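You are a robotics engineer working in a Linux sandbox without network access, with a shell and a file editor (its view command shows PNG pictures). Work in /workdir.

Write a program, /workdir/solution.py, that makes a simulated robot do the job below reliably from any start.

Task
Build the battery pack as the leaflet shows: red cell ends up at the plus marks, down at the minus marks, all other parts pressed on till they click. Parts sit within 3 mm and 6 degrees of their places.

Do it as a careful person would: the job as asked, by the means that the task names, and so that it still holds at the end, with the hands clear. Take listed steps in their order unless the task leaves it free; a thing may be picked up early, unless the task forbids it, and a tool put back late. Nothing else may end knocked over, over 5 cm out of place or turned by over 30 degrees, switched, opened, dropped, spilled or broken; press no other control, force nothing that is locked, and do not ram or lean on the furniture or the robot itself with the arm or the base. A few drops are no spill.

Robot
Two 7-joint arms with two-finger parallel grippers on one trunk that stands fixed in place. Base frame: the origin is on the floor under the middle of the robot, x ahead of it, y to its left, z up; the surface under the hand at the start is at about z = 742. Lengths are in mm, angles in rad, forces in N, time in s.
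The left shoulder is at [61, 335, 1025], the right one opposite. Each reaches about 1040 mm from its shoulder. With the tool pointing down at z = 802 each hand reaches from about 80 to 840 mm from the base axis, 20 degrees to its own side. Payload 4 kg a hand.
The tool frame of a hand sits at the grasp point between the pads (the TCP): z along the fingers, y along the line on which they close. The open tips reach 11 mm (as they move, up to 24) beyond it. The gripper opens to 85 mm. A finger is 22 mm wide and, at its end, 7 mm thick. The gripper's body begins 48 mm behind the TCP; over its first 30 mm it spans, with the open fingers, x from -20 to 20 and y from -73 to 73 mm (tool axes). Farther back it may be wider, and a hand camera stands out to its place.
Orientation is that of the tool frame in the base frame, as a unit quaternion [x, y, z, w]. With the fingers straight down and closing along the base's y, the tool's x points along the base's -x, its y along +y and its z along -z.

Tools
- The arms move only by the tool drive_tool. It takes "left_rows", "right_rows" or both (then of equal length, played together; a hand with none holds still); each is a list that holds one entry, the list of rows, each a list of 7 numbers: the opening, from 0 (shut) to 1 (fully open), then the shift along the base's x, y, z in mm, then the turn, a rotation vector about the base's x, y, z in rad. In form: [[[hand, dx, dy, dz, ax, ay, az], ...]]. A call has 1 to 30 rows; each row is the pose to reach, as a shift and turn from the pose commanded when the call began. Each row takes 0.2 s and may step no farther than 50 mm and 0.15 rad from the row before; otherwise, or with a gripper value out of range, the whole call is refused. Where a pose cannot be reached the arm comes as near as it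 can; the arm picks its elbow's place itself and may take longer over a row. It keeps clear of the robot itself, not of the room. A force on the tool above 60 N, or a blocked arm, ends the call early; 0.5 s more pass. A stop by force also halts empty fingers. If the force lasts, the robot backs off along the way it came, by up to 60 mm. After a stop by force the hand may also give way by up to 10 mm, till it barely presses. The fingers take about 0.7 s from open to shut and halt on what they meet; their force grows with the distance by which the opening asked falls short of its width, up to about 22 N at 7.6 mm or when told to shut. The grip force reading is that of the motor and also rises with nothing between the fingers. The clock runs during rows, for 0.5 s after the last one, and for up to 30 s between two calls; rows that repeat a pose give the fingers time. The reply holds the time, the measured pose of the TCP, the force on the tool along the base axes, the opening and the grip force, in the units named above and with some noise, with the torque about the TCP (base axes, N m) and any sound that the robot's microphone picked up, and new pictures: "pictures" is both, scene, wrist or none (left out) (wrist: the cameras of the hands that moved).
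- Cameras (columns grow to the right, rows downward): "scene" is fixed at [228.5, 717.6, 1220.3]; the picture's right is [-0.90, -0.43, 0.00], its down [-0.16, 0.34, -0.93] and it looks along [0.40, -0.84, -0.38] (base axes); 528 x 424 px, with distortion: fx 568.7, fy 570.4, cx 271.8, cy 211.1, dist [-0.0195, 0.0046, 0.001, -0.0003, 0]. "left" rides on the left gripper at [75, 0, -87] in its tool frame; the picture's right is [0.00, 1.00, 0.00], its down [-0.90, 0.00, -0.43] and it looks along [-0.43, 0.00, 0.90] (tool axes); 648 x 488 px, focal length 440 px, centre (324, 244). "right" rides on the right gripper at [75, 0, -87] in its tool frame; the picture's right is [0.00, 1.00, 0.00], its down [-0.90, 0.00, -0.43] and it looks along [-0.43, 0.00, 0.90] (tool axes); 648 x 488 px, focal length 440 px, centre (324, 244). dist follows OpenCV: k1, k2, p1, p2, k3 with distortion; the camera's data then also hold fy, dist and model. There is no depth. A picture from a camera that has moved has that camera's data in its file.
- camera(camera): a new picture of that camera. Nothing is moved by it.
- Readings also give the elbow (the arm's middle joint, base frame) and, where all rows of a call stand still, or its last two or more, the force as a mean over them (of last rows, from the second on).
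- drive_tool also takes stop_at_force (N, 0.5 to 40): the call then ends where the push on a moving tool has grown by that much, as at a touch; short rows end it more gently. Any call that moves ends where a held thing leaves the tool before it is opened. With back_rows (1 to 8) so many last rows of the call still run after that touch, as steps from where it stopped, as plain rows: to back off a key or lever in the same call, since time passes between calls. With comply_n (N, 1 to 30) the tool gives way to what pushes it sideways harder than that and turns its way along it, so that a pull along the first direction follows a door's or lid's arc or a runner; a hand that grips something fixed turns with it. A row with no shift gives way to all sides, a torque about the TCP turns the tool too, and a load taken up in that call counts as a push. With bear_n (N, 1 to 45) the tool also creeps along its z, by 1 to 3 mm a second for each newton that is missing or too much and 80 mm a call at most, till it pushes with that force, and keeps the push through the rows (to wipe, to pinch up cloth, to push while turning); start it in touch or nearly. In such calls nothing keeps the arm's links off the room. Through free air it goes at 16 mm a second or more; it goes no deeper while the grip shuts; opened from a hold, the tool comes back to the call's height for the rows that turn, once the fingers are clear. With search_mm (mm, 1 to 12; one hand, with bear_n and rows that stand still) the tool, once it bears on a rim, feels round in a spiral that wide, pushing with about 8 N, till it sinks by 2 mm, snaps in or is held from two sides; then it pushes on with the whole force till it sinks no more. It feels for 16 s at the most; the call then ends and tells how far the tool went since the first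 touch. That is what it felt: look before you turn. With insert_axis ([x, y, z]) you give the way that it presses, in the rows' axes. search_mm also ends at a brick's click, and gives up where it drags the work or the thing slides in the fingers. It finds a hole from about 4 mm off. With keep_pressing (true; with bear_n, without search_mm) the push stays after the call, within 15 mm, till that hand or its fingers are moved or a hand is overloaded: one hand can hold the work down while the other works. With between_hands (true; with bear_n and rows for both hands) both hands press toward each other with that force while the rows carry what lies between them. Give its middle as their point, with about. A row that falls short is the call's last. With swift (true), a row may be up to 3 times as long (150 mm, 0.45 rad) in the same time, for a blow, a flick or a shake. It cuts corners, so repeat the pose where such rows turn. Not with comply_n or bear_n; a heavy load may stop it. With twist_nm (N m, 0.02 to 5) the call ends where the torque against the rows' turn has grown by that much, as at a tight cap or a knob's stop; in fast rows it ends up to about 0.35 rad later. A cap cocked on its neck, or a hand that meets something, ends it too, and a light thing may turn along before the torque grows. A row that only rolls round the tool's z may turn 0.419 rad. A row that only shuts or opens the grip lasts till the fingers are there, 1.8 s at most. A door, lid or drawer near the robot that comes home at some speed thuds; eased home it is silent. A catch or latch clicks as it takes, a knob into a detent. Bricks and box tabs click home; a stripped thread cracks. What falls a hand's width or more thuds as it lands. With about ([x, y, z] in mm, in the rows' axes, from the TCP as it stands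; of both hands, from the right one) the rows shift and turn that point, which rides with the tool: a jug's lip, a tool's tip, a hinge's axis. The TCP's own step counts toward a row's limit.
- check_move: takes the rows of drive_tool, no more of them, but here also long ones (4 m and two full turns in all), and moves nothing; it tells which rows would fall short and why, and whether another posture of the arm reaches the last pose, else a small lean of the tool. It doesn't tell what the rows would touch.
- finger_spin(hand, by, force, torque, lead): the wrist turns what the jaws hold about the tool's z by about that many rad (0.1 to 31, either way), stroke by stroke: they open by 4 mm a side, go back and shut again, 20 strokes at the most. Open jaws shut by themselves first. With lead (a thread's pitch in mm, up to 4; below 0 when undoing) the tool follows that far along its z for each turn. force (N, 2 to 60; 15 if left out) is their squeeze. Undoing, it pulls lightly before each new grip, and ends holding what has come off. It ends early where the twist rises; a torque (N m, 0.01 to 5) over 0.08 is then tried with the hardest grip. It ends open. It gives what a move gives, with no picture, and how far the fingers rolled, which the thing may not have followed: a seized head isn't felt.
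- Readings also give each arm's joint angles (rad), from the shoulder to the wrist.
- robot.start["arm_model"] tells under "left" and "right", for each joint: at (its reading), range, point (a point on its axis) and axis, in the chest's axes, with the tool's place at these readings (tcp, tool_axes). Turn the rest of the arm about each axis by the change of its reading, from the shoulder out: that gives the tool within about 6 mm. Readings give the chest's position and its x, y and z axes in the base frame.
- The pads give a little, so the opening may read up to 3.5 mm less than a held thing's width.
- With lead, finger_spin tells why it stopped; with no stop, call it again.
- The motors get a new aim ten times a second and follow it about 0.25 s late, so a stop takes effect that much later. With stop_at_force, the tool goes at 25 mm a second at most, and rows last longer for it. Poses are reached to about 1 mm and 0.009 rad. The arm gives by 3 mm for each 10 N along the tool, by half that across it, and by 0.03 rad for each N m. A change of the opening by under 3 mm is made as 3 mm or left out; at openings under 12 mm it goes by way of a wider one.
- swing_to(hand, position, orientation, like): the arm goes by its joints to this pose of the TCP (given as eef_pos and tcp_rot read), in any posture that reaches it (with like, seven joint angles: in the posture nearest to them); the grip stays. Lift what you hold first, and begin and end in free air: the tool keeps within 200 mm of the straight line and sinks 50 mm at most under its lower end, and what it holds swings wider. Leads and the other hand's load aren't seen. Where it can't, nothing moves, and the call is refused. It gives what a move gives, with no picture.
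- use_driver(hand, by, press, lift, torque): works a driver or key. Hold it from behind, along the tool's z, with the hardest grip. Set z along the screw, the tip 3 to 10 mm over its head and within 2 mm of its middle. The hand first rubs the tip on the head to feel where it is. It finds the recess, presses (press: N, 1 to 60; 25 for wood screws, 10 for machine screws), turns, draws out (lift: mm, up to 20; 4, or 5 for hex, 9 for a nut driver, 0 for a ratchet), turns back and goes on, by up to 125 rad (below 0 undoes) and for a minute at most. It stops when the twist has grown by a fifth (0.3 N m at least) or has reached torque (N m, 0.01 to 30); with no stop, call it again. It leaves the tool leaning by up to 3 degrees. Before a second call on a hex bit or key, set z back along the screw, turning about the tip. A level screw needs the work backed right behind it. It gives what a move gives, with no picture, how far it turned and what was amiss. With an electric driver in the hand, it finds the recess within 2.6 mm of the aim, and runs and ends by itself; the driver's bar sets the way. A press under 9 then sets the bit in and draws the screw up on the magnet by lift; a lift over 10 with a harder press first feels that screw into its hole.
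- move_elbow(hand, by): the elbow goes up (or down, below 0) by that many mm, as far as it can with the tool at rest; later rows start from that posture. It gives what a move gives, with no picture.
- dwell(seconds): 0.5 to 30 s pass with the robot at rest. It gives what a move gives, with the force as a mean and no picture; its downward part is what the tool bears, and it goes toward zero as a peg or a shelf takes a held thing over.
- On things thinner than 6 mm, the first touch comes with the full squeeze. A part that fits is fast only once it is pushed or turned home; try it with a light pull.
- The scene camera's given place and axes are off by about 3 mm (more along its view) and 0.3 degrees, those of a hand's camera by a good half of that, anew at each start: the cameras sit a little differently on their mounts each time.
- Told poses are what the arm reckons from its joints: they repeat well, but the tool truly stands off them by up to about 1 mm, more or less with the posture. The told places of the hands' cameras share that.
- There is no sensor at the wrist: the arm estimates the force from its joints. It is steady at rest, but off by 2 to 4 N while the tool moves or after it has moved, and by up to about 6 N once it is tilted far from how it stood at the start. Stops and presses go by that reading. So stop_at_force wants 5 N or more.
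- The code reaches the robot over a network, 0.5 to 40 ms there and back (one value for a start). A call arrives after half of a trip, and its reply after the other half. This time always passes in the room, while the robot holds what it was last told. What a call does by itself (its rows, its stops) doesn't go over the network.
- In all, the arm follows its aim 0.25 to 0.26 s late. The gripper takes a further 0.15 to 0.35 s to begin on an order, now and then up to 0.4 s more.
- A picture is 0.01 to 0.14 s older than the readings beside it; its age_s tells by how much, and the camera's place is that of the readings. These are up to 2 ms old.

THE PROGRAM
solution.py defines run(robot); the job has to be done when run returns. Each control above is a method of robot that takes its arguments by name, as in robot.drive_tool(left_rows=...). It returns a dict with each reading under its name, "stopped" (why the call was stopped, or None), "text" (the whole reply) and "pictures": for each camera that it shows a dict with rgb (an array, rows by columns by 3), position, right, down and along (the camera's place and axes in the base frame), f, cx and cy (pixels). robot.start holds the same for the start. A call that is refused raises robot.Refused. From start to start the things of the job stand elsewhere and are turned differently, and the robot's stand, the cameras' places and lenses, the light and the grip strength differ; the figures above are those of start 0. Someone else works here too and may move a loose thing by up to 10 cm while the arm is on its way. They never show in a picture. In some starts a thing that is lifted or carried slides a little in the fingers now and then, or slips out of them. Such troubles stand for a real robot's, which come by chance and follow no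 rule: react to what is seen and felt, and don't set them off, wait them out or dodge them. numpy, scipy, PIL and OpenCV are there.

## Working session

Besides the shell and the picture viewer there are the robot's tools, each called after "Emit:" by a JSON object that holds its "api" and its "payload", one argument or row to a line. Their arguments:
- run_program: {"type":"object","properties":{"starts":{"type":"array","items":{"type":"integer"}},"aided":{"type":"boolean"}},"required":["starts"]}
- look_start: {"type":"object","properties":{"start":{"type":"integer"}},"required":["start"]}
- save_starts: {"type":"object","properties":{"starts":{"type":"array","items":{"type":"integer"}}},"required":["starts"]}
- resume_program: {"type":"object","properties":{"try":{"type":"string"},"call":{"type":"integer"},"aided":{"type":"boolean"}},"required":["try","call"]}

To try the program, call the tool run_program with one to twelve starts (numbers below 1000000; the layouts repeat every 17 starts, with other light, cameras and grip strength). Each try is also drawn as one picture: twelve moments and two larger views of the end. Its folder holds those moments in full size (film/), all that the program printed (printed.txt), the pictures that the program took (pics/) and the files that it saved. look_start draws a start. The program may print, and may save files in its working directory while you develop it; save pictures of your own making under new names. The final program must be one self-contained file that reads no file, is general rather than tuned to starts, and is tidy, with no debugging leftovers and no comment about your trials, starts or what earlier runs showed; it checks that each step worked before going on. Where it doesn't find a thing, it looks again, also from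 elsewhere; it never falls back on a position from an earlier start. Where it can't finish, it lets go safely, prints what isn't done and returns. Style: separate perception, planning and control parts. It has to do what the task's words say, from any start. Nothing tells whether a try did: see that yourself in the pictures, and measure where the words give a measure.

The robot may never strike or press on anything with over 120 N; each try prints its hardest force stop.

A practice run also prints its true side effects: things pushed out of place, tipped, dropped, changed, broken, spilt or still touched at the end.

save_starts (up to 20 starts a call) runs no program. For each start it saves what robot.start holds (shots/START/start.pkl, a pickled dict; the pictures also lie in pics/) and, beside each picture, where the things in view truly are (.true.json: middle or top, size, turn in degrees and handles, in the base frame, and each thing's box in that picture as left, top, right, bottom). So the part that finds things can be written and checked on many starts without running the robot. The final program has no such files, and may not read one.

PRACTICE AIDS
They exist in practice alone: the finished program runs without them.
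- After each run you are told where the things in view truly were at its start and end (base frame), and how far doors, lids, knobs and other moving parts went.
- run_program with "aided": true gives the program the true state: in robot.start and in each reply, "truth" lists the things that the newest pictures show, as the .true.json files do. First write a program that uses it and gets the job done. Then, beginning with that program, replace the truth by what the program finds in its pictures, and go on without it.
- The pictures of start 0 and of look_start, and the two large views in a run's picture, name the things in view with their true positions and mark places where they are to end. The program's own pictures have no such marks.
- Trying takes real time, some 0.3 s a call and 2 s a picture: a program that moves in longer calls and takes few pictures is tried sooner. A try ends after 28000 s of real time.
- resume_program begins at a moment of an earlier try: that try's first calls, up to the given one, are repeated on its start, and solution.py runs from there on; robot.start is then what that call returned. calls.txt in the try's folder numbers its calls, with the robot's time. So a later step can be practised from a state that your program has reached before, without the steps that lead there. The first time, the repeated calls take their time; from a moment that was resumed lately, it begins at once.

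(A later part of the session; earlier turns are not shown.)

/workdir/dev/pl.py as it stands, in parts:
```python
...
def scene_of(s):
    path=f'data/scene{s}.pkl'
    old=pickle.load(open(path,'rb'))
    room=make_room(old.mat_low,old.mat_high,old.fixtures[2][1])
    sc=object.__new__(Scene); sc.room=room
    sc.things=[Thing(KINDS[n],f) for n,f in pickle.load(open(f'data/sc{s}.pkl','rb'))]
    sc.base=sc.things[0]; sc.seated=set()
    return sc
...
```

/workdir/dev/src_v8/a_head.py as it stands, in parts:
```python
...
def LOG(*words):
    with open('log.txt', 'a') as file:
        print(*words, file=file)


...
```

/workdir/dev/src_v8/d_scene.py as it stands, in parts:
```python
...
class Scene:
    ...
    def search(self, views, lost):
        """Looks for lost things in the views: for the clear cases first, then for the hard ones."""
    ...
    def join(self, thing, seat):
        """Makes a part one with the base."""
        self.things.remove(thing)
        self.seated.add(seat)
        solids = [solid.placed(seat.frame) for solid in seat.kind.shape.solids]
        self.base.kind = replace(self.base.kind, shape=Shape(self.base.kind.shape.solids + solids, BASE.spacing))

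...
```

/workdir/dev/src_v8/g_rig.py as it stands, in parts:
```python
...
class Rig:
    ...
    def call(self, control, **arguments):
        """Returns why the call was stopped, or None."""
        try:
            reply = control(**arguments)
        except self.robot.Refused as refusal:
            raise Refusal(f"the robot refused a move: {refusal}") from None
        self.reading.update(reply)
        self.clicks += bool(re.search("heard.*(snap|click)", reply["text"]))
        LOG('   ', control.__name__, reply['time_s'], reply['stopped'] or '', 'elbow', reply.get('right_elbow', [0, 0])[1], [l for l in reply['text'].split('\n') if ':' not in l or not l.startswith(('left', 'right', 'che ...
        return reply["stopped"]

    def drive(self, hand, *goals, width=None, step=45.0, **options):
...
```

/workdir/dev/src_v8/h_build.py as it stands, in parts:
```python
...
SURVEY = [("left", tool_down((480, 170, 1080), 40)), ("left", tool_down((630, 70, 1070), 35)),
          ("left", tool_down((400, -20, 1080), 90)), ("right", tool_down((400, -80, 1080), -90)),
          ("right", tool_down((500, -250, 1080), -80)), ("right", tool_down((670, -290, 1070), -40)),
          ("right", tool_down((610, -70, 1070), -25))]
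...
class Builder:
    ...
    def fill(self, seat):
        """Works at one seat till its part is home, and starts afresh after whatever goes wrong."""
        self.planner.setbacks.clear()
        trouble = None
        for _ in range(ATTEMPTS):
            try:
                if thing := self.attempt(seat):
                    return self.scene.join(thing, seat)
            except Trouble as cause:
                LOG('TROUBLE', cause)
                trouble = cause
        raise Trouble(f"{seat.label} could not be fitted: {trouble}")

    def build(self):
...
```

```bash
cd /workdir && sed -n 83,342p src/d_scene.py
```

```text
@dataclass(eq=False)
class Thing:
    """One thing of the kit."""
    kind: Kind
    frame: np.ndarray = None        # None while its place is not known
    last_seen: np.ndarray = None    # the pose in which it was lost, till it has been looked for
    tumbled: bool = False           # it has fallen or been pushed about, and may have turned over

    def lose(self):
        if self.frame is not None:
            self.frame, self.last_seen = None, self.frame

    @property
    def body(self):
        return self.kind.shape, self.frame

    @property
    def middle(self):
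        return carry(self.frame, self.kind.shape.centre[None])[0]

    def is_near(self, point, reach):
        return point is None or np.linalg.norm(self.middle - point) < self.kind.shape.radius + reach


class Scene:
    """Where everything is that no hand holds."""

    def __init__(self, views):
        self.room = Room(views)
        self.things = [Thing(kind) for kind in KINDS.values() for _ in range(kind.count)]
        self.base, self.seated = self.things[0], set()

    def all(self, name):
        return [thing for thing in self.things if thing.kind.name == name]

    def known(self, name):
        return [thing for thing in self.all(name) if thing.frame is not None]

    def bodies(self, *but, near=None):
        """The shapes and poses of the fixtures and of the things whose places are known."""
        return self.room.fixtures + [thing.body for thing in self.things
                                     if thing.frame is not None and thing not in but and thing.is_near(near, 130)]

    def missing(self):
        """The things that were lost and have not been looked for yet."""
        return [thing for thing in self.things if thing.frame is None and thing.last_seen is not None]

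    def obstacles(self, *but):
        """The bodies to keep clear of. What was lost on the table may still be there."""
        shadows = [(thing.kind.shape, self.settled(thing.kind, thing.last_seen)) for thing in self.missing()]
        return self.bodies(*but) + [(shape, frame) for shape, frame in shadows if frame is not None]

    def over_base(self, points):
        """Whether any of some points lies over the base's plate."""
        return self.base.frame is not None and (
            BASE.gaps(carry(inverse(self.base.frame), points) * (1, 1, 0) + 2 * UP)[:, 0] < -1.5).any()

    def settled(self, kind, frame):
        """The pose set flat on the top or the rack under it, or None if it leans or lies higher."""
        up = frame[2, :3]
        ups = np.array([rest[2, :3] for rest in kind.rests])
        if kind.shape in (CELL, CAP):
            ups[ups[:, 2] ** 2 < 0.5] = unit(up * (1, 1, 0))
        ups = np.vstack([ups, ups * (-1, -1, 1)])
        flat = frame[:3, :3] @ ups[(ups @ up).argmax()]
        axis = np.cross(flat, UP)
        frame = nudged(frame, np.r_[0, 0, 0, axis], kind.shape.centre)
        middle, corners = carry(frame, kind.shape.centre[None])[0], carry(frame, kind.shape.corners)
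        floor, bottom, rack = self.room.floor(middle), corners[:, 2].min(), self.all("rack")[0]
        if kind.shape is CELL and rack.frame is not None and abs(up[2]) > 0.9:
            floor += 4.0 * (RACK.gaps(carry(inverse(rack.frame), middle[None]) * (1, 1, 0) + UP).min() < 0)
        level = np.linalg.norm(axis) * kind.shape.radius < 4.0 + 0.02 * kind.shape.radius
        clear = kind.name == "base" or not self.over_base(corners[corners[:, 2] < bottom + 3])
        return shift(z=floor - bottom) @ frame if level and clear and abs(bottom - floor) < 6 else None

    def refine(self, kind, frame, views, others):
        """The edge fit near a pose. What lies flat is kept flat."""
        flat, spin = self.settled(kind, frame), 4.0 / kind.shape.radius
        if flat is None:
            fit = fit_edges(kind.shape, frame, views, [3, 3, 2, spin, spin, spin], others)
            flat = self.settled(kind, fit.frame)
            if flat is None:
                return fit
        rise = 0.7 if kind.name == "base" else 0.3
        return fit_edges(kind.shape, flat, views, [3, 3, rise, 0.004, 0.004, spin], others)

    def guesses(self, kind, views):
        """Rough poses round the patches of a kind's paints that no known thing explains."""
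        turns, guesses = spins(24 if kind.shape.radius < 100 else 72), []
        for rest, (paint, point, size) in itertools.product(map(kind.resting, kind.rests), kind.keys):
            x, y, height = carry(rest, np.array([point], float))[0]
            if height > 2:
                plan = paint_plan(views, paint, TABLE_Z + height) * self.room.open
                for place in peaks(plan, size, 4 + kind.count):
                    poses = pose(place + TABLE_Z * UP) @ turns @ shift(-x, -y) @ rest
                    guesses.append(poses[paint_score(kind.shape, poses, views, 150, 0.5)[0].argmax()])
        return np.array(guesses).reshape(-1, 4, 4)

    def tumbles(self, kind, views):
        """Rough poses in any turn and at any height, round the places where the views agree on a kind's paint."""
        paint, point, _ = kind.keys[0]
        levels = GRID[self.room.open] + (TABLE_Z + np.arange(8, 120, 8))[:, None, None] * UP
        votes = [(news * (2 * fits - 1)).sum(axis=0) for fits, news in (poll(views, level, paint) for level in levels)]
        places, votes = np.vstack(levels), np.maximum(np.concatenate(votes) - 0.9, 0) ** 2
        if not votes.any():
            return np.zeros((0, 4, 4))
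        random, count = np.random.default_rng(0), int(60 * kind.shape.radius) + 4000
        twists = np.c_[random.choice(places, count, p=votes / votes.sum()), Rotation.random(count, 0).as_rotvec()]
        poses = nudged(pose(np.negative(point)), twists, np.array(point))
        bottoms = (poses[:, 2, :3] @ kind.shape.corners[::5].T).min(axis=1) + poses[:, 2, 3]
        poses = poses[bottoms > TABLE_Z - 0.3 * kind.shape.radius]
        poses = poses[np.argsort(-paint_score(kind.shape, poses, views, 100, 0.6)[0])[:10]]
        scatter = [5, 5, 5] + [min(0.3, 15 / kind.shape.radius)] * 3
        return np.array([improve(kind.shape, frame, views, scatter) for frame in poses])

    def judge(self, kind, frame, views):
        """The fit near a pose, or near that pose half turned, and how believable it is."""
        shape, verdicts, others = kind.shape, [], self.bodies(near=frame[:3, 3])
        for flip in [UPRIGHT] if kind.flip is None else [UPRIGHT, kind.flip]:
            fit = self.refine(kind, frame @ flip, views, others)
            frame, (score, seen) = fit.frame, paint_score(shape, fit.frame[None], views)
            leaning = self.settled(kind, frame) is None
            buried = kind.is_part and any(
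                body.gaps(carry(inverse(place) @ frame, shape.centre[None])).min() < -3 for body, place in others)
            verdicts.append((frame, fit.merit + 0.3 * score[0] / (seen[0] + 50) - 0.15 * leaning - buried))
            if 0: LOG(kind.name, carry(fit.frame, shape.centre[None])[0].round(1), 'tilt %.0f' % np.degrees(np.arccos(np.clip(fit.frame[2, 2], -1, 1))), 'found %.2f len %d ratio %.2f seen %d worth %.2f' % (fit.found, fit.length, score.max() / (seen[0] + 1), seen[0], verdicts[-1][1]))
        return max(verdicts, key=lambda verdict: verdict[1])

    def examine(self, kind, guesses, views):
        """The most believable pose from some guesses at one place: flat ones first, then leaning ones."""
        scatter, best = max(4.0, kind.keys[0][2] / 6), (None, 0.0)
        for lean, guess in itertools.product((0.0, 0.2) if kind.shape.radius < 50 else (0.0,), guesses):
            frame = improve(kind.shape, guess, views, [scatter, scatter, 15 * lean, lean, lean, 0.12], rounds=5)
            best = max(best, self.judge(kind, frame, views), key=lambda verdict: verdict[1])
            if best[1] > (0.75 if lean else 0.9):
                break
        return best

    def discover(self, kind, views, least):
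        """Yields the poses of things of a kind that no known thing explains, the clearest first."""
        guesses, misses = self.guesses(kind, views), 0
        while len(guesses) and misses < 3:
            scores = paint_score(kind.shape, guesses, views, 300, strictness=0.4)[0]
            guesses = guesses[np.argsort(-scores)[:(scores > 15).sum()]]
            if not len(guesses):
                return
            middles = carry(guesses, kind.shape.centre[None])[:, 0, :2]
            close = np.flatnonzero(np.linalg.norm(middles - middles[0], axis=1) < 27)[:5]
            frame, worth = self.examine(kind, guesses[close], views)
            if worth > least:
                guesses = guesses[1:]
                yield frame
            else:
                guesses, misses = np.delete(guesses, close, 0), misses + 1

    def dig(self, kind, views, least):
        """Like `discover`, but a part may also lie askew, on other things or in a free seat."""
        while True:
            frames = [*itertools.islice(self.discover(kind, views, least), 1)]
            if kind.is_part:
                frames += [*self.tumbles(kind, views)]
            if self.base.frame is not None:
                frames += [self.base.frame @ seat.frame @ rest for seat in SEATS
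                           if seat.kind is kind and seat not in self.seated
                           for rest in ([UPRIGHT, OVERTURNED] if kind.shape is CELL else [UPRIGHT])]
            frame, worth = max((self.judge(kind, frame, views) for frame in frames),
                               key=lambda verdict: verdict[1], default=(None, 0.0))
            LOG('dig', kind.name, len(frames), None if frame is None else frame[:3, 3].round(), round(worth, 2))
            if worth <= least:
                return
            yield frame

    def search(self, views, lost):
        """Looks for lost things in the views: for the clear cases first, then for the hard ones."""
        for view in views:
            view.claim(self.bodies())
        for (finder, least), kind in itertools.product(((self.discover, CLEAR), (self.dig, DIM)),
                                                       dict.fromkeys(thing.kind for thing in lost)):
            wanted = [thing for thing in lost if thing.kind is kind and thing.frame is None]
            for thing, frame in zip(wanted, finder(kind, views, least)):
                thing.frame = frame
                for view in views:
                    view.claim([thing.body], afresh=False)
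        for thing in lost:
            if thing.frame is not None:
                thing.frame = self.refine(thing.kind, thing.frame, views, self.bodies(thing, near=thing.middle)).frame
                LOG('found', thing.kind.name, thing.middle.round(), 'up', thing.frame[2, :3].round(2))

    def track(self, thing, views, in_front=()):
        """Follows a thing that is about where it was. One that is not there is lost."""
        kind, others = thing.kind, [*self.bodies(thing, near=thing.middle), *in_front]
        fit = self.refine(kind, thing.frame, views, others)
        if fit.length > 40 and fit.found < 0.75:
            for view in views:
                view.claim(others)
            wider = improve(kind.shape, thing.frame, views, [6, 6, 0, 0, 0, 4 / kind.shape.radius])
            for guess in [wider] if kind.flip is None else [wider, fit.frame @ kind.flip]:
                rival = self.refine(kind, guess, views, others)
                fit = rival if rival.merit > fit.merit + 0.06 else fit
        LOG('track', thing.kind.name, (fit.frame - thing.frame)[:3, 3].round(1), np.degrees(rotation_between(thing.frame, fit.frame)).round(1), 'found %.2f len %d' % (fit.found, fit.length))
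        if fit.length > 40 and fit.found < 0.35:
            thing.lose()
        else:
            thing.frame = fit.frame
        return thing.frame is not None

    def review(self, views, point=None):
        """Follows the known things, or those near a point, and looks for all that are lost."""
        for thing in self.things:
            if thing.frame is not None and thing.is_near(point, 150):
                self.track(thing, views)
        self.search(views, [thing for thing in self.things if thing.frame is None])

    def in_hand(self, kind, frame, view, firm):
        """A held part's pose in the tool's frame. The pads leave it free to slide and turn between them."""
        shape, axes, held = kind.shape, view.tool[:3, :3], view.tool @ frame
        others = self.bodies(near=held[:3, 3])
        view.claim(others)
        doubt, reaches = [1.5, 0.3, 1.5, 0.004 if firm else 0.1, 1.5 / shape.radius, 0.004], (14, 7, 4, 2)
        fit = fit_edges(shape, held, [view], doubt, others, axes, reaches)
        if fit.found < 0.75:
            down = unit(axes[2, 1] * axes[:, 1] - UP)
            slid = max((fit_edges(shape, shift(*way * down) @ held, [view], doubt, others, axes, reaches)
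                        for way in range(4, 25, 4)), key=lambda rival: rival.merit)
            fit = slid if slid.merit > fit.merit + 0.2 else fit
        LOG('in hand', kind.name, (inverse(view.tool) @ fit.frame - frame)[:3, 3].round(1), np.degrees(rotation_between(frame, inverse(view.tool) @ fit.frame)).round(1), 'found %.2f len %d' % (fit.found, fit.length))
        return inverse(view.tool) @ fit.frame

    def settle(self, thing):
        """A part that was let go lies flat, or else it has tumbled and is lost."""
        thing.last_seen, thing.frame = thing.frame, self.settled(thing.kind, thing.frame)

    def occupant(self, seat):
        """The loose part that stands in a seat, home or not, or None."""
        for thing in self.known(seat.kind.name):
            local = inverse(self.base.frame) @ thing.frame
            home = shift(z=-np.clip((local - seat.frame)[2, 3], 0, seat.catch if seat.button else 0)) @ local
            if min(spread(seat.kind.shape, home, seat.frame @ twin) for twin in spins(seat.kind.symmetry)) < 4.5:
                return thing
        return None

    def join(self, thing, seat):
        """Makes a part one with the base."""
        self.things.remove(thing)
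        self.seated.add(seat)
        solids = [solid.placed(seat.frame) for solid in seat.kind.shape.solids]
        self.base.kind = replace(self.base.kind, shape=Shape(self.base.kind.shape.solids + solids, BASE.spacing))

    def confirm(self, thing, seat, views):
        """Whether the views show a part in its seat, and a cell with the right end up."""
        base, shape = self.base, seat.kind.shape
        thing.frame = base.frame @ seat.frame
        if not self.track(base, views):
            return False
        goal, spin = base.frame @ seat.frame, 2.0 / shape.radius
        fit = fit_edges(shape, goal, views, [2, 2, 0.5, spin, spin, spin], [base.body])
        LOG('confirm', thing.kind.name, (inverse(goal) @ fit.frame)[:3, 3].round(1), np.degrees(rotation_between(goal, fit.frame)).round(1), 'found %.2f len %d' % (fit.found, fit.length))
        right, wrong = paint_score(shape, np.array([fit.frame, fit.frame @ OVERTURNED]), views)[0]
        LOG('polarity', round(right), round(wrong))
        return fit.merit > 0.35 and spread(shape, fit.frame, goal) < 4.5 and (shape is not CELL or right > wrong)
```

```bash
cd /workdir && grep -lE "not to be found" runs/03[3-9]*/log.txt runs/04[1456]*/log.txt runs/054*/log.txt; grep -c "no free way" runs/03[3-9]*/log.txt runs/04[1456]*/log.txt runs/054*/log.txt | grep -v ":0"; grep -n "GRID" src/c_vision.py src/a_head.py | head -5; cat > dev/cover.py <<'EOF'
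from pl import *
for s in range(17):
    sc=scene_of(s); r=sc.room; L=r.fixtures[2][1]; m=np.array([t.middle for t in sc.things if t.kind.is_part]); b=sc.base.frame
    print(s,r.mat_low.round(),r.mat_high.round(),'leaf',L[:2,3].round(),round(np.degrees(np.arctan2(L[1,0],L[0,0]))),'parts',m[:,:2].min(0).round(),m[:,:2].max(0).round(),'base',b[:2,3].round(),round(np.degrees(np.arctan2(b[1,0],b[0,0]))))
X,Y=np.meshgrid(np.arange(1000,199,-50),np.arange(500,-751,-50),indexing='ij'); P=np.stack([X,Y,np.full(X.shape,750)],-1); n=np.zeros(X.shape,int)
for h,T in SURVEY:
    c=(T@[75,0,-87,1])[:3]; R=T[:3,:3]; q=P-c; z=q@(R@[-.43,0,.9]); u=324+440*(q@R[:,1])/z; v=244+440*(q@(R@[-.9,0,-.43]))/z
    n+=(z>0)&(u>20)&(u<628)&(v>20)&(v<468)&~((v>250)&(abs(u-324)>90)&(abs(u-324)<90+(v-230)*1.2))
print('     '+' '.join('%2d'%(y//50) for y in Y[0]))
for x,row in zip(X[:,0],n): print('%4d '%x+' '.join('%2s'%(k or '.') for k in row))
EOF
python dev/cover.py; sed -n 1,45p dev/syn.py
```

```text
runs/033_start31/log.txt
runs/033_start32/log.txt:20
runs/041_start167/log.txt:2
runs/041_start216/log.txt:2
runs/041_start31/log.txt:2
0 [ 458. -430.] [978. 278.] leaf [847. -17.] -85 parts [ 370. -417.] [718. 280.] base [ 569. -110.] -89
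1 [ 458. -430.] [978. 278.] leaf [822. -35.] -89 parts [ 408. -341.] [773. 256.] base [569. -70.] -90
2 [ 558. -530.] [1078.  178.] leaf [ 946. -265.] -86 parts [ 450. -446.] [803. 125.] base [ 672. -180.] -90
3 [ 458. -430.] [978. 278.] leaf [831. -95.] -89 parts [ 361. -380.] [809. 240.] base [ 560. -113.] -96
4 [ 510. -478.] [1030.  230.] leaf [ 887. -114.] -91 parts [ 373. -376.] [732. 256.] base [ 615. -111.] -92
5 [ 458. -430.] [978. 278.] leaf [ 842. -116.] -96 parts [ 420. -348.] [737. 215.] base [352.  31.] -85
6 [ 458. -430.] [978. 278.] leaf [853. -17.] -92 parts [ 416. -335.] [780. 232.] base [388. -23.] -113
7 [ 458. -530.] [978. 178.] leaf [ 836. -163.] -94 parts [ 300. -483.] [813. 180.] base [ 585. -187.] -91
8 [ 458. -530.] [978. 178.] leaf [ 830. -145.] -87 parts [ 371. -496.] [714. 112.] base [ 568. -170.] -90
9 [ 458. -430.] [978. 278.] leaf [845. -12.] -89 parts [ 398. -346.] [836. 234.] base [397. -73.] -19
10 [ 458. -430.] [978. 278.] leaf [853. -28.] -93 parts [ 380. -346.] [768. 246.] base [545. -89.] -96
11 [ 558. -482.] [1078.  226.] leaf [949. -40.] -89 parts [ 449. -440.] [829. 168.] base [519. -41.] -10
12 [ 458. -430.] [978. 278.] leaf [855. -97.] -91 parts [ 368. -365.] [722. 237.] base [582. -54.] -95
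13 [ 558. -430.] [1078.  278.] leaf [955.  -1.] -89 parts [ 446. -407.] [928. 229.] base [ 493. -168.] -130
14 [ 510. -478.] [1030.  226.] leaf [ 914. -200.] -90 parts [ 451. -438.] [774. 184.] base [ 643. -173.] 88
15 [ 458. -530.] [978. 178.] leaf [853. -75.] -93 parts [ 326. -546.] [790. 208.] base [ 547. -204.] -88
16 [ 558. -430.] [1078.  278.] leaf [954.   5.] -93 parts [ 436. -365.] [790. 285.] base [667. -71.] -92
     10  9  8  7  6  5  4  3  2  1  0 -1 -2 -3 -4 -5 -6 -7 -8 -9 -10 -11 -12 -13 -14 -15
1000  .  .  .  .  1  1  1  .  1  .  .  1  .  2  2  2  1  .  .  1  1  1  1  .  .  .
 950  .  .  1  1  1  1  1  .  2  .  1  1  1  2  2  2  1  1  1  1  1  1  1  1  .  .
 900  .  .  1  1  1  1  1  2  2  1  1  1  2  2  2  2  1  .  1  2  2  1  1  .  .  .
 850  .  1  1  2  1  1  1  2  2  2  1  1  3  2  2  2  1  2  2  2  1  1  .  .  .  .
 800  1  1  1  1  2  1  1  2  3  2  2  1  3  3  2  3  2  2  2  2  1  .  .  .  .  .
 750  1  1  1  1  2  2  1  2  3  3  3  2  3  4  3  2  2  3  3  1  .  .  .  .  .  .
 700  1  1  1  1  1  2  2  4  4  4  3  2  2  5  4  3  3  4  2  2  1  .  .  .  .  .
 650  1  2  2  2  2  2  3  4  4  4  5  5  4  3  4  4  4  3  2  2  2  2  2  2  1  .
 600  .  1  2  2  2  2  2  3  4  4  5  4  3  3  3  4  3  3  3  2  2  2  2  2  1  .
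 550  .  .  .  2  2  2  2  2  3  3  4  3  3  2  3  2  2  3  2  2  2  2  1  1  1  .
 500  1  1  2  2  3  3  3  2  2  2  2  2  2  2  3  2  3  2  3  3  3  1  1  1  1  .
 450  1  1  2  2  2  3  3  2  2  1  2  2  2  1  2  3  2  2  2  2  2  1  1  .  .  .
 400  1  1  2  2  2  2  2  2  1  1  2  2  2  1  2  2  2  2  2  1  1  .  .  .  .  .
 350  .  1  2  2  2  2  2  1  1  1  2  2  2  1  2  2  2  2  2  2  1  .  .  .  .  .
 300  .  .  1  2  2  1  1  .  1  1  2  2  2  1  2  1  2  2  2  2  2  .  .  .  .  .
 250  .  .  .  .  .  .  .  .  1  1  2  2  2  1  1  1  1  1  1  1  1  1  .  .  .  .
 200  .  .  .  .  .  .  .  1  1  1  2  2  2  1  1  1  .  .  .  .  1  1  1  .  .  .
"""offline plan check on synthetic layouts: python dev/syn.py first last"""
from pl import *
SH=np.array([[61,335],[61,-335]])
def far(p): return np.linalg.norm(SH-p[:2],axis=1).min()
def synth(seed):
    r=np.random.default_rng(seed); s=int(r.integers(17)); sc=scene_of(s); room=sc.room
    low=np.array([r.choice([458,510,558]),r.choice([-430,-478,-530])],float); D=shift(*(low-room.mat_low))
    leaf=D@room.fixtures[2][1]; room=sc.room=make_room(low,room.mat_high+D[:2,3],leaf)
    for t in sc.things: t.frame=D@t.frame
    def clear(t,f,gap):
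        pts=carry(f,t.kind.shape.skin[0])*(1,1,0)+(0,0,743.5)
        if not room.holds(pts,12).all(): return False
        for sh,T in sc.bodies(t):
            if sh is room.fixtures[0][0] or sh is room.fixtures[1][0]: continue
            if sh is LEAFLET:
                if sh.gaps(carry(inverse(T),pts))[:,:2].min()<gap: return False
            else:
                q=carry(T,sh.skin[0])[:,:2]
                if np.linalg.norm(q.mean(0)-pts[:,:2].mean(0))<sh.radius+t.kind.shape.radius+40 and np.linalg.norm(pts[:,None,:2]-q[None],axis=-1).min()<gap: return False
        return True
    def toss(t,xr,yr,gap,lim,rest=None):
        for k in range(200):
            p=low+[r.uniform(*xr),r.uniform(*yr)]
            if far(p)>lim or p[0]<300: continue
            R=pose(rotation=t.frame[:3,:3]) if rest is None else rest
            f=shift(*p,room.floor(p))@turn('z',r.uniform(0,360))@t.kind.resting(R)
            if clear(t,f,gap): t.frame=f; return
    loose=[t for t in sc.things if t.kind.name in('link','module','fuse','cap')]
    old={id(t):t.frame for t in loose}
    for t in loose: t.frame=None
    if r.random()<0.6: toss(sc.base,(-110,135),(250,470),14,720)
    elif r.random()<0.3: sc.base.frame=sc.base.frame@ABOUT
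    if r.random()<0.4: toss(sc.all('holder')[0],(-100,250),(300,560),16,850)
    for t in loose:
        t.frame=old[id(t)]
        if r.random()<0.7 or not clear(t,t.frame,10): toss(t,(-140,380),(-20,470),20,LIM)
    for t in sc.all('cell'):
        if r.random()<0.15: toss(t,(-160,320),(400,740),15,800,[UPRIGHT,OVERTURNED,ON_SIDE][r.integers(3)])
    return s,sc
LIM=870
def check(seed,verbose=False):
    s,sc=synth(seed); st=pickle.load(open(f'shots/{s}/start.pkl','rb')); arms={h:Arm(st,h) for h in HANDS}
    park={h:arms[h].solve(PARK[h][None])[0][0] for h in HANDS}; hub={h:arms[h].solve(HUB[h][None])[0][0] for h in HANDS}
    q=dict(park); pl=Planner(arms,sc,lambda h:q[h]); out=[]; t00=time.time()
    for seat in SEATS:
```

```bash
cd /workdir && cat runs/0[345]*/log.txt | grep -oE "\['.*'\]$" | sed 's/[0-9.]\+/N/g' | sort | uniq -c | sort -nr | cut -c1-200 | head -14; cat runs/0[345]*/log.txt | grep -oE "stopped.{0,75}" | sed 's/[0-9.]\+/N/g; s/left hand/H/; s/right hand/H/; s/ in row N//' | cut -c1-55 | sort | uniq -c | sort -nr | head; sed -n 1,30p solution.py
```

```text
    304 ['heard: snap']
    259 ['hardest press of base, trunk or arm so far: N N', 'stops so far: N']
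     71 ['hardest press of base, trunk or arm so far: N N']
     23 ['heard: thud']
      2 ['heard: snap', 'hardest press of base, trunk or arm so far: N N']
      1 ['the right upper arm leant on something, up to N N', 'hardest press of base, trunk or arm so far: N N']
      1 ['the right upper arm leant on something, up to N N', 'hardest press of base, trunk or arm so far: N N', 'stops so far: N']
    908 stopped (H): the force on the tool changed by as much a
     43 stopped (H): the held thing left the tool; the commande
      1 stopped (H): the arm was blocked (upper arm on somethin
"""Builds the seven-cell battery pack of the leaflet with a two-armed robot.

The file has five parts:
  geometry     poses, and rigid shapes made of convex solids
  the kit      what its things look like, and where the leaflet puts them
  perception   finds those shapes in the hand cameras' pictures
  planning     chooses hands, grips, postures and ways that keep clear of everything
  control      carries that out, checks each step, and starts afresh after a mishap

Lengths are in mm and forces in N. A pose is a 4 x 4 matrix. Joint angles and twists are
in rad; yaws, tilts and the angles given to `turn` are in degrees.
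"""
import copy
import itertools
import math
import re
from contextlib import contextmanager, suppress
from dataclasses import dataclass, replace
from functools import cached_property, lru_cache

import cv2
import numpy as np
from scipy.sparse.csgraph import dijkstra
from scipy.spatial.transform import Rotation

HANDS = ("left", "right")
UP = np.array([0.0, 0.0, 1.0])
TABLE_Z = 741.0     # between the bare top and the 2 mm mat on it
```

```bash
cd /workdir && for f in runs/0[345]*/log.txt; do n=$(grep -m1 -oE "hardest press of base, trunk or arm so far: [0-9.]+ N" $f); [ -n "$n" ] && echo "$(basename $(dirname $f)) $n $(grep -m1 -n 'hardest press' $f | cut -c1-150)"; done; python - <<'EOF'
def sub(path, old, new):
    s=open(path).read(); assert s.count(old)==1,(path,old,s.count(old)); open(path,'w').write(s.replace(old,new))
sub('/workdir/src/g_rig.py','''        self.clicks += bool(re.search("heard.*(snap|click)", reply["text"]))
''','''        self.clicks += bool(re.search("heard.*(snap|click)", reply["text"]))
        for contact in re.findall(".*leant on.*", reply["text"]):
            print(f"Warning: {contact}.")
''')
sub('/workdir/src/h_build.py','''                LOG('TROUBLE', cause)
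                trouble = cause
''','''                LOG('TROUBLE', cause)
                print(f"Setback with {seat.label}: {cause}.")
                trouble = cause
''')
EOF
grep -n "Seat(" -A1 src/b_shapes.py | head -30; dev/make.sh; du -sh runs; df -h /workdir | tail -1
```

```text
041_start216 hardest press of base, trunk or arm so far: 59 N 548:    call 696.7  ['the right upper arm leant on something, up to 61 N', 'hardest press of base, trunk or arm so far: 59 N']
048_start1006 hardest press of base, trunk or arm so far: 64 N 25:    call 498.0 stopped in row 8 (right hand): the arm was blocked (upper arm on something outside); the commanded pose is now the measured one ['th
179:SEATS = [*(Seat(f"cell {n + 1} (red end up)", KINDS["cell"], shift(SOCKET_X[n], 0, 39.5), 16, 9)
180-           for n in (0, 2, 4, 6)),
181:         *(Seat(f"cell {n + 1} (red end down)", KINDS["cell"], shift(SOCKET_X[n], 0, 39.5) @ OVERTURNED, 16, 9)
182-           for n in (1, 3, 5)),
183:         Seat("the holder", KINDS["holder"], shift(0, 0, 66), 17, 6, (13, 0, 18), peek=35.0,
184-              wrong_way_up=shift(z=18) @ OVERTURNED),
185:         *(Seat(f"the link on cells {n + 1} and {n + 2}", KINDS["link"], shift(SOCKET_X[n] + 13, 0, 74), 10, 6,
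186-                (0, 0, 23)) for n in (1, 3, 5)),
187:         Seat("the cap", KINDS["cap"], shift(SOCKET_X[0], 0, 74), 10, 6, (0, 0, 29)),
188:         Seat("the module", KINDS["module"], shift(158, 0, 11), 7, 9, (0, 0, 20)),
189:         Seat("the fuse", KINDS["fuse"], shift(-150, 0, 8), 9, 9, (0, 0, 32), dodge=22.0)]
2114 solution.py
7.8G	runs
/dev/vda        252G   11G   71G  13% /
```

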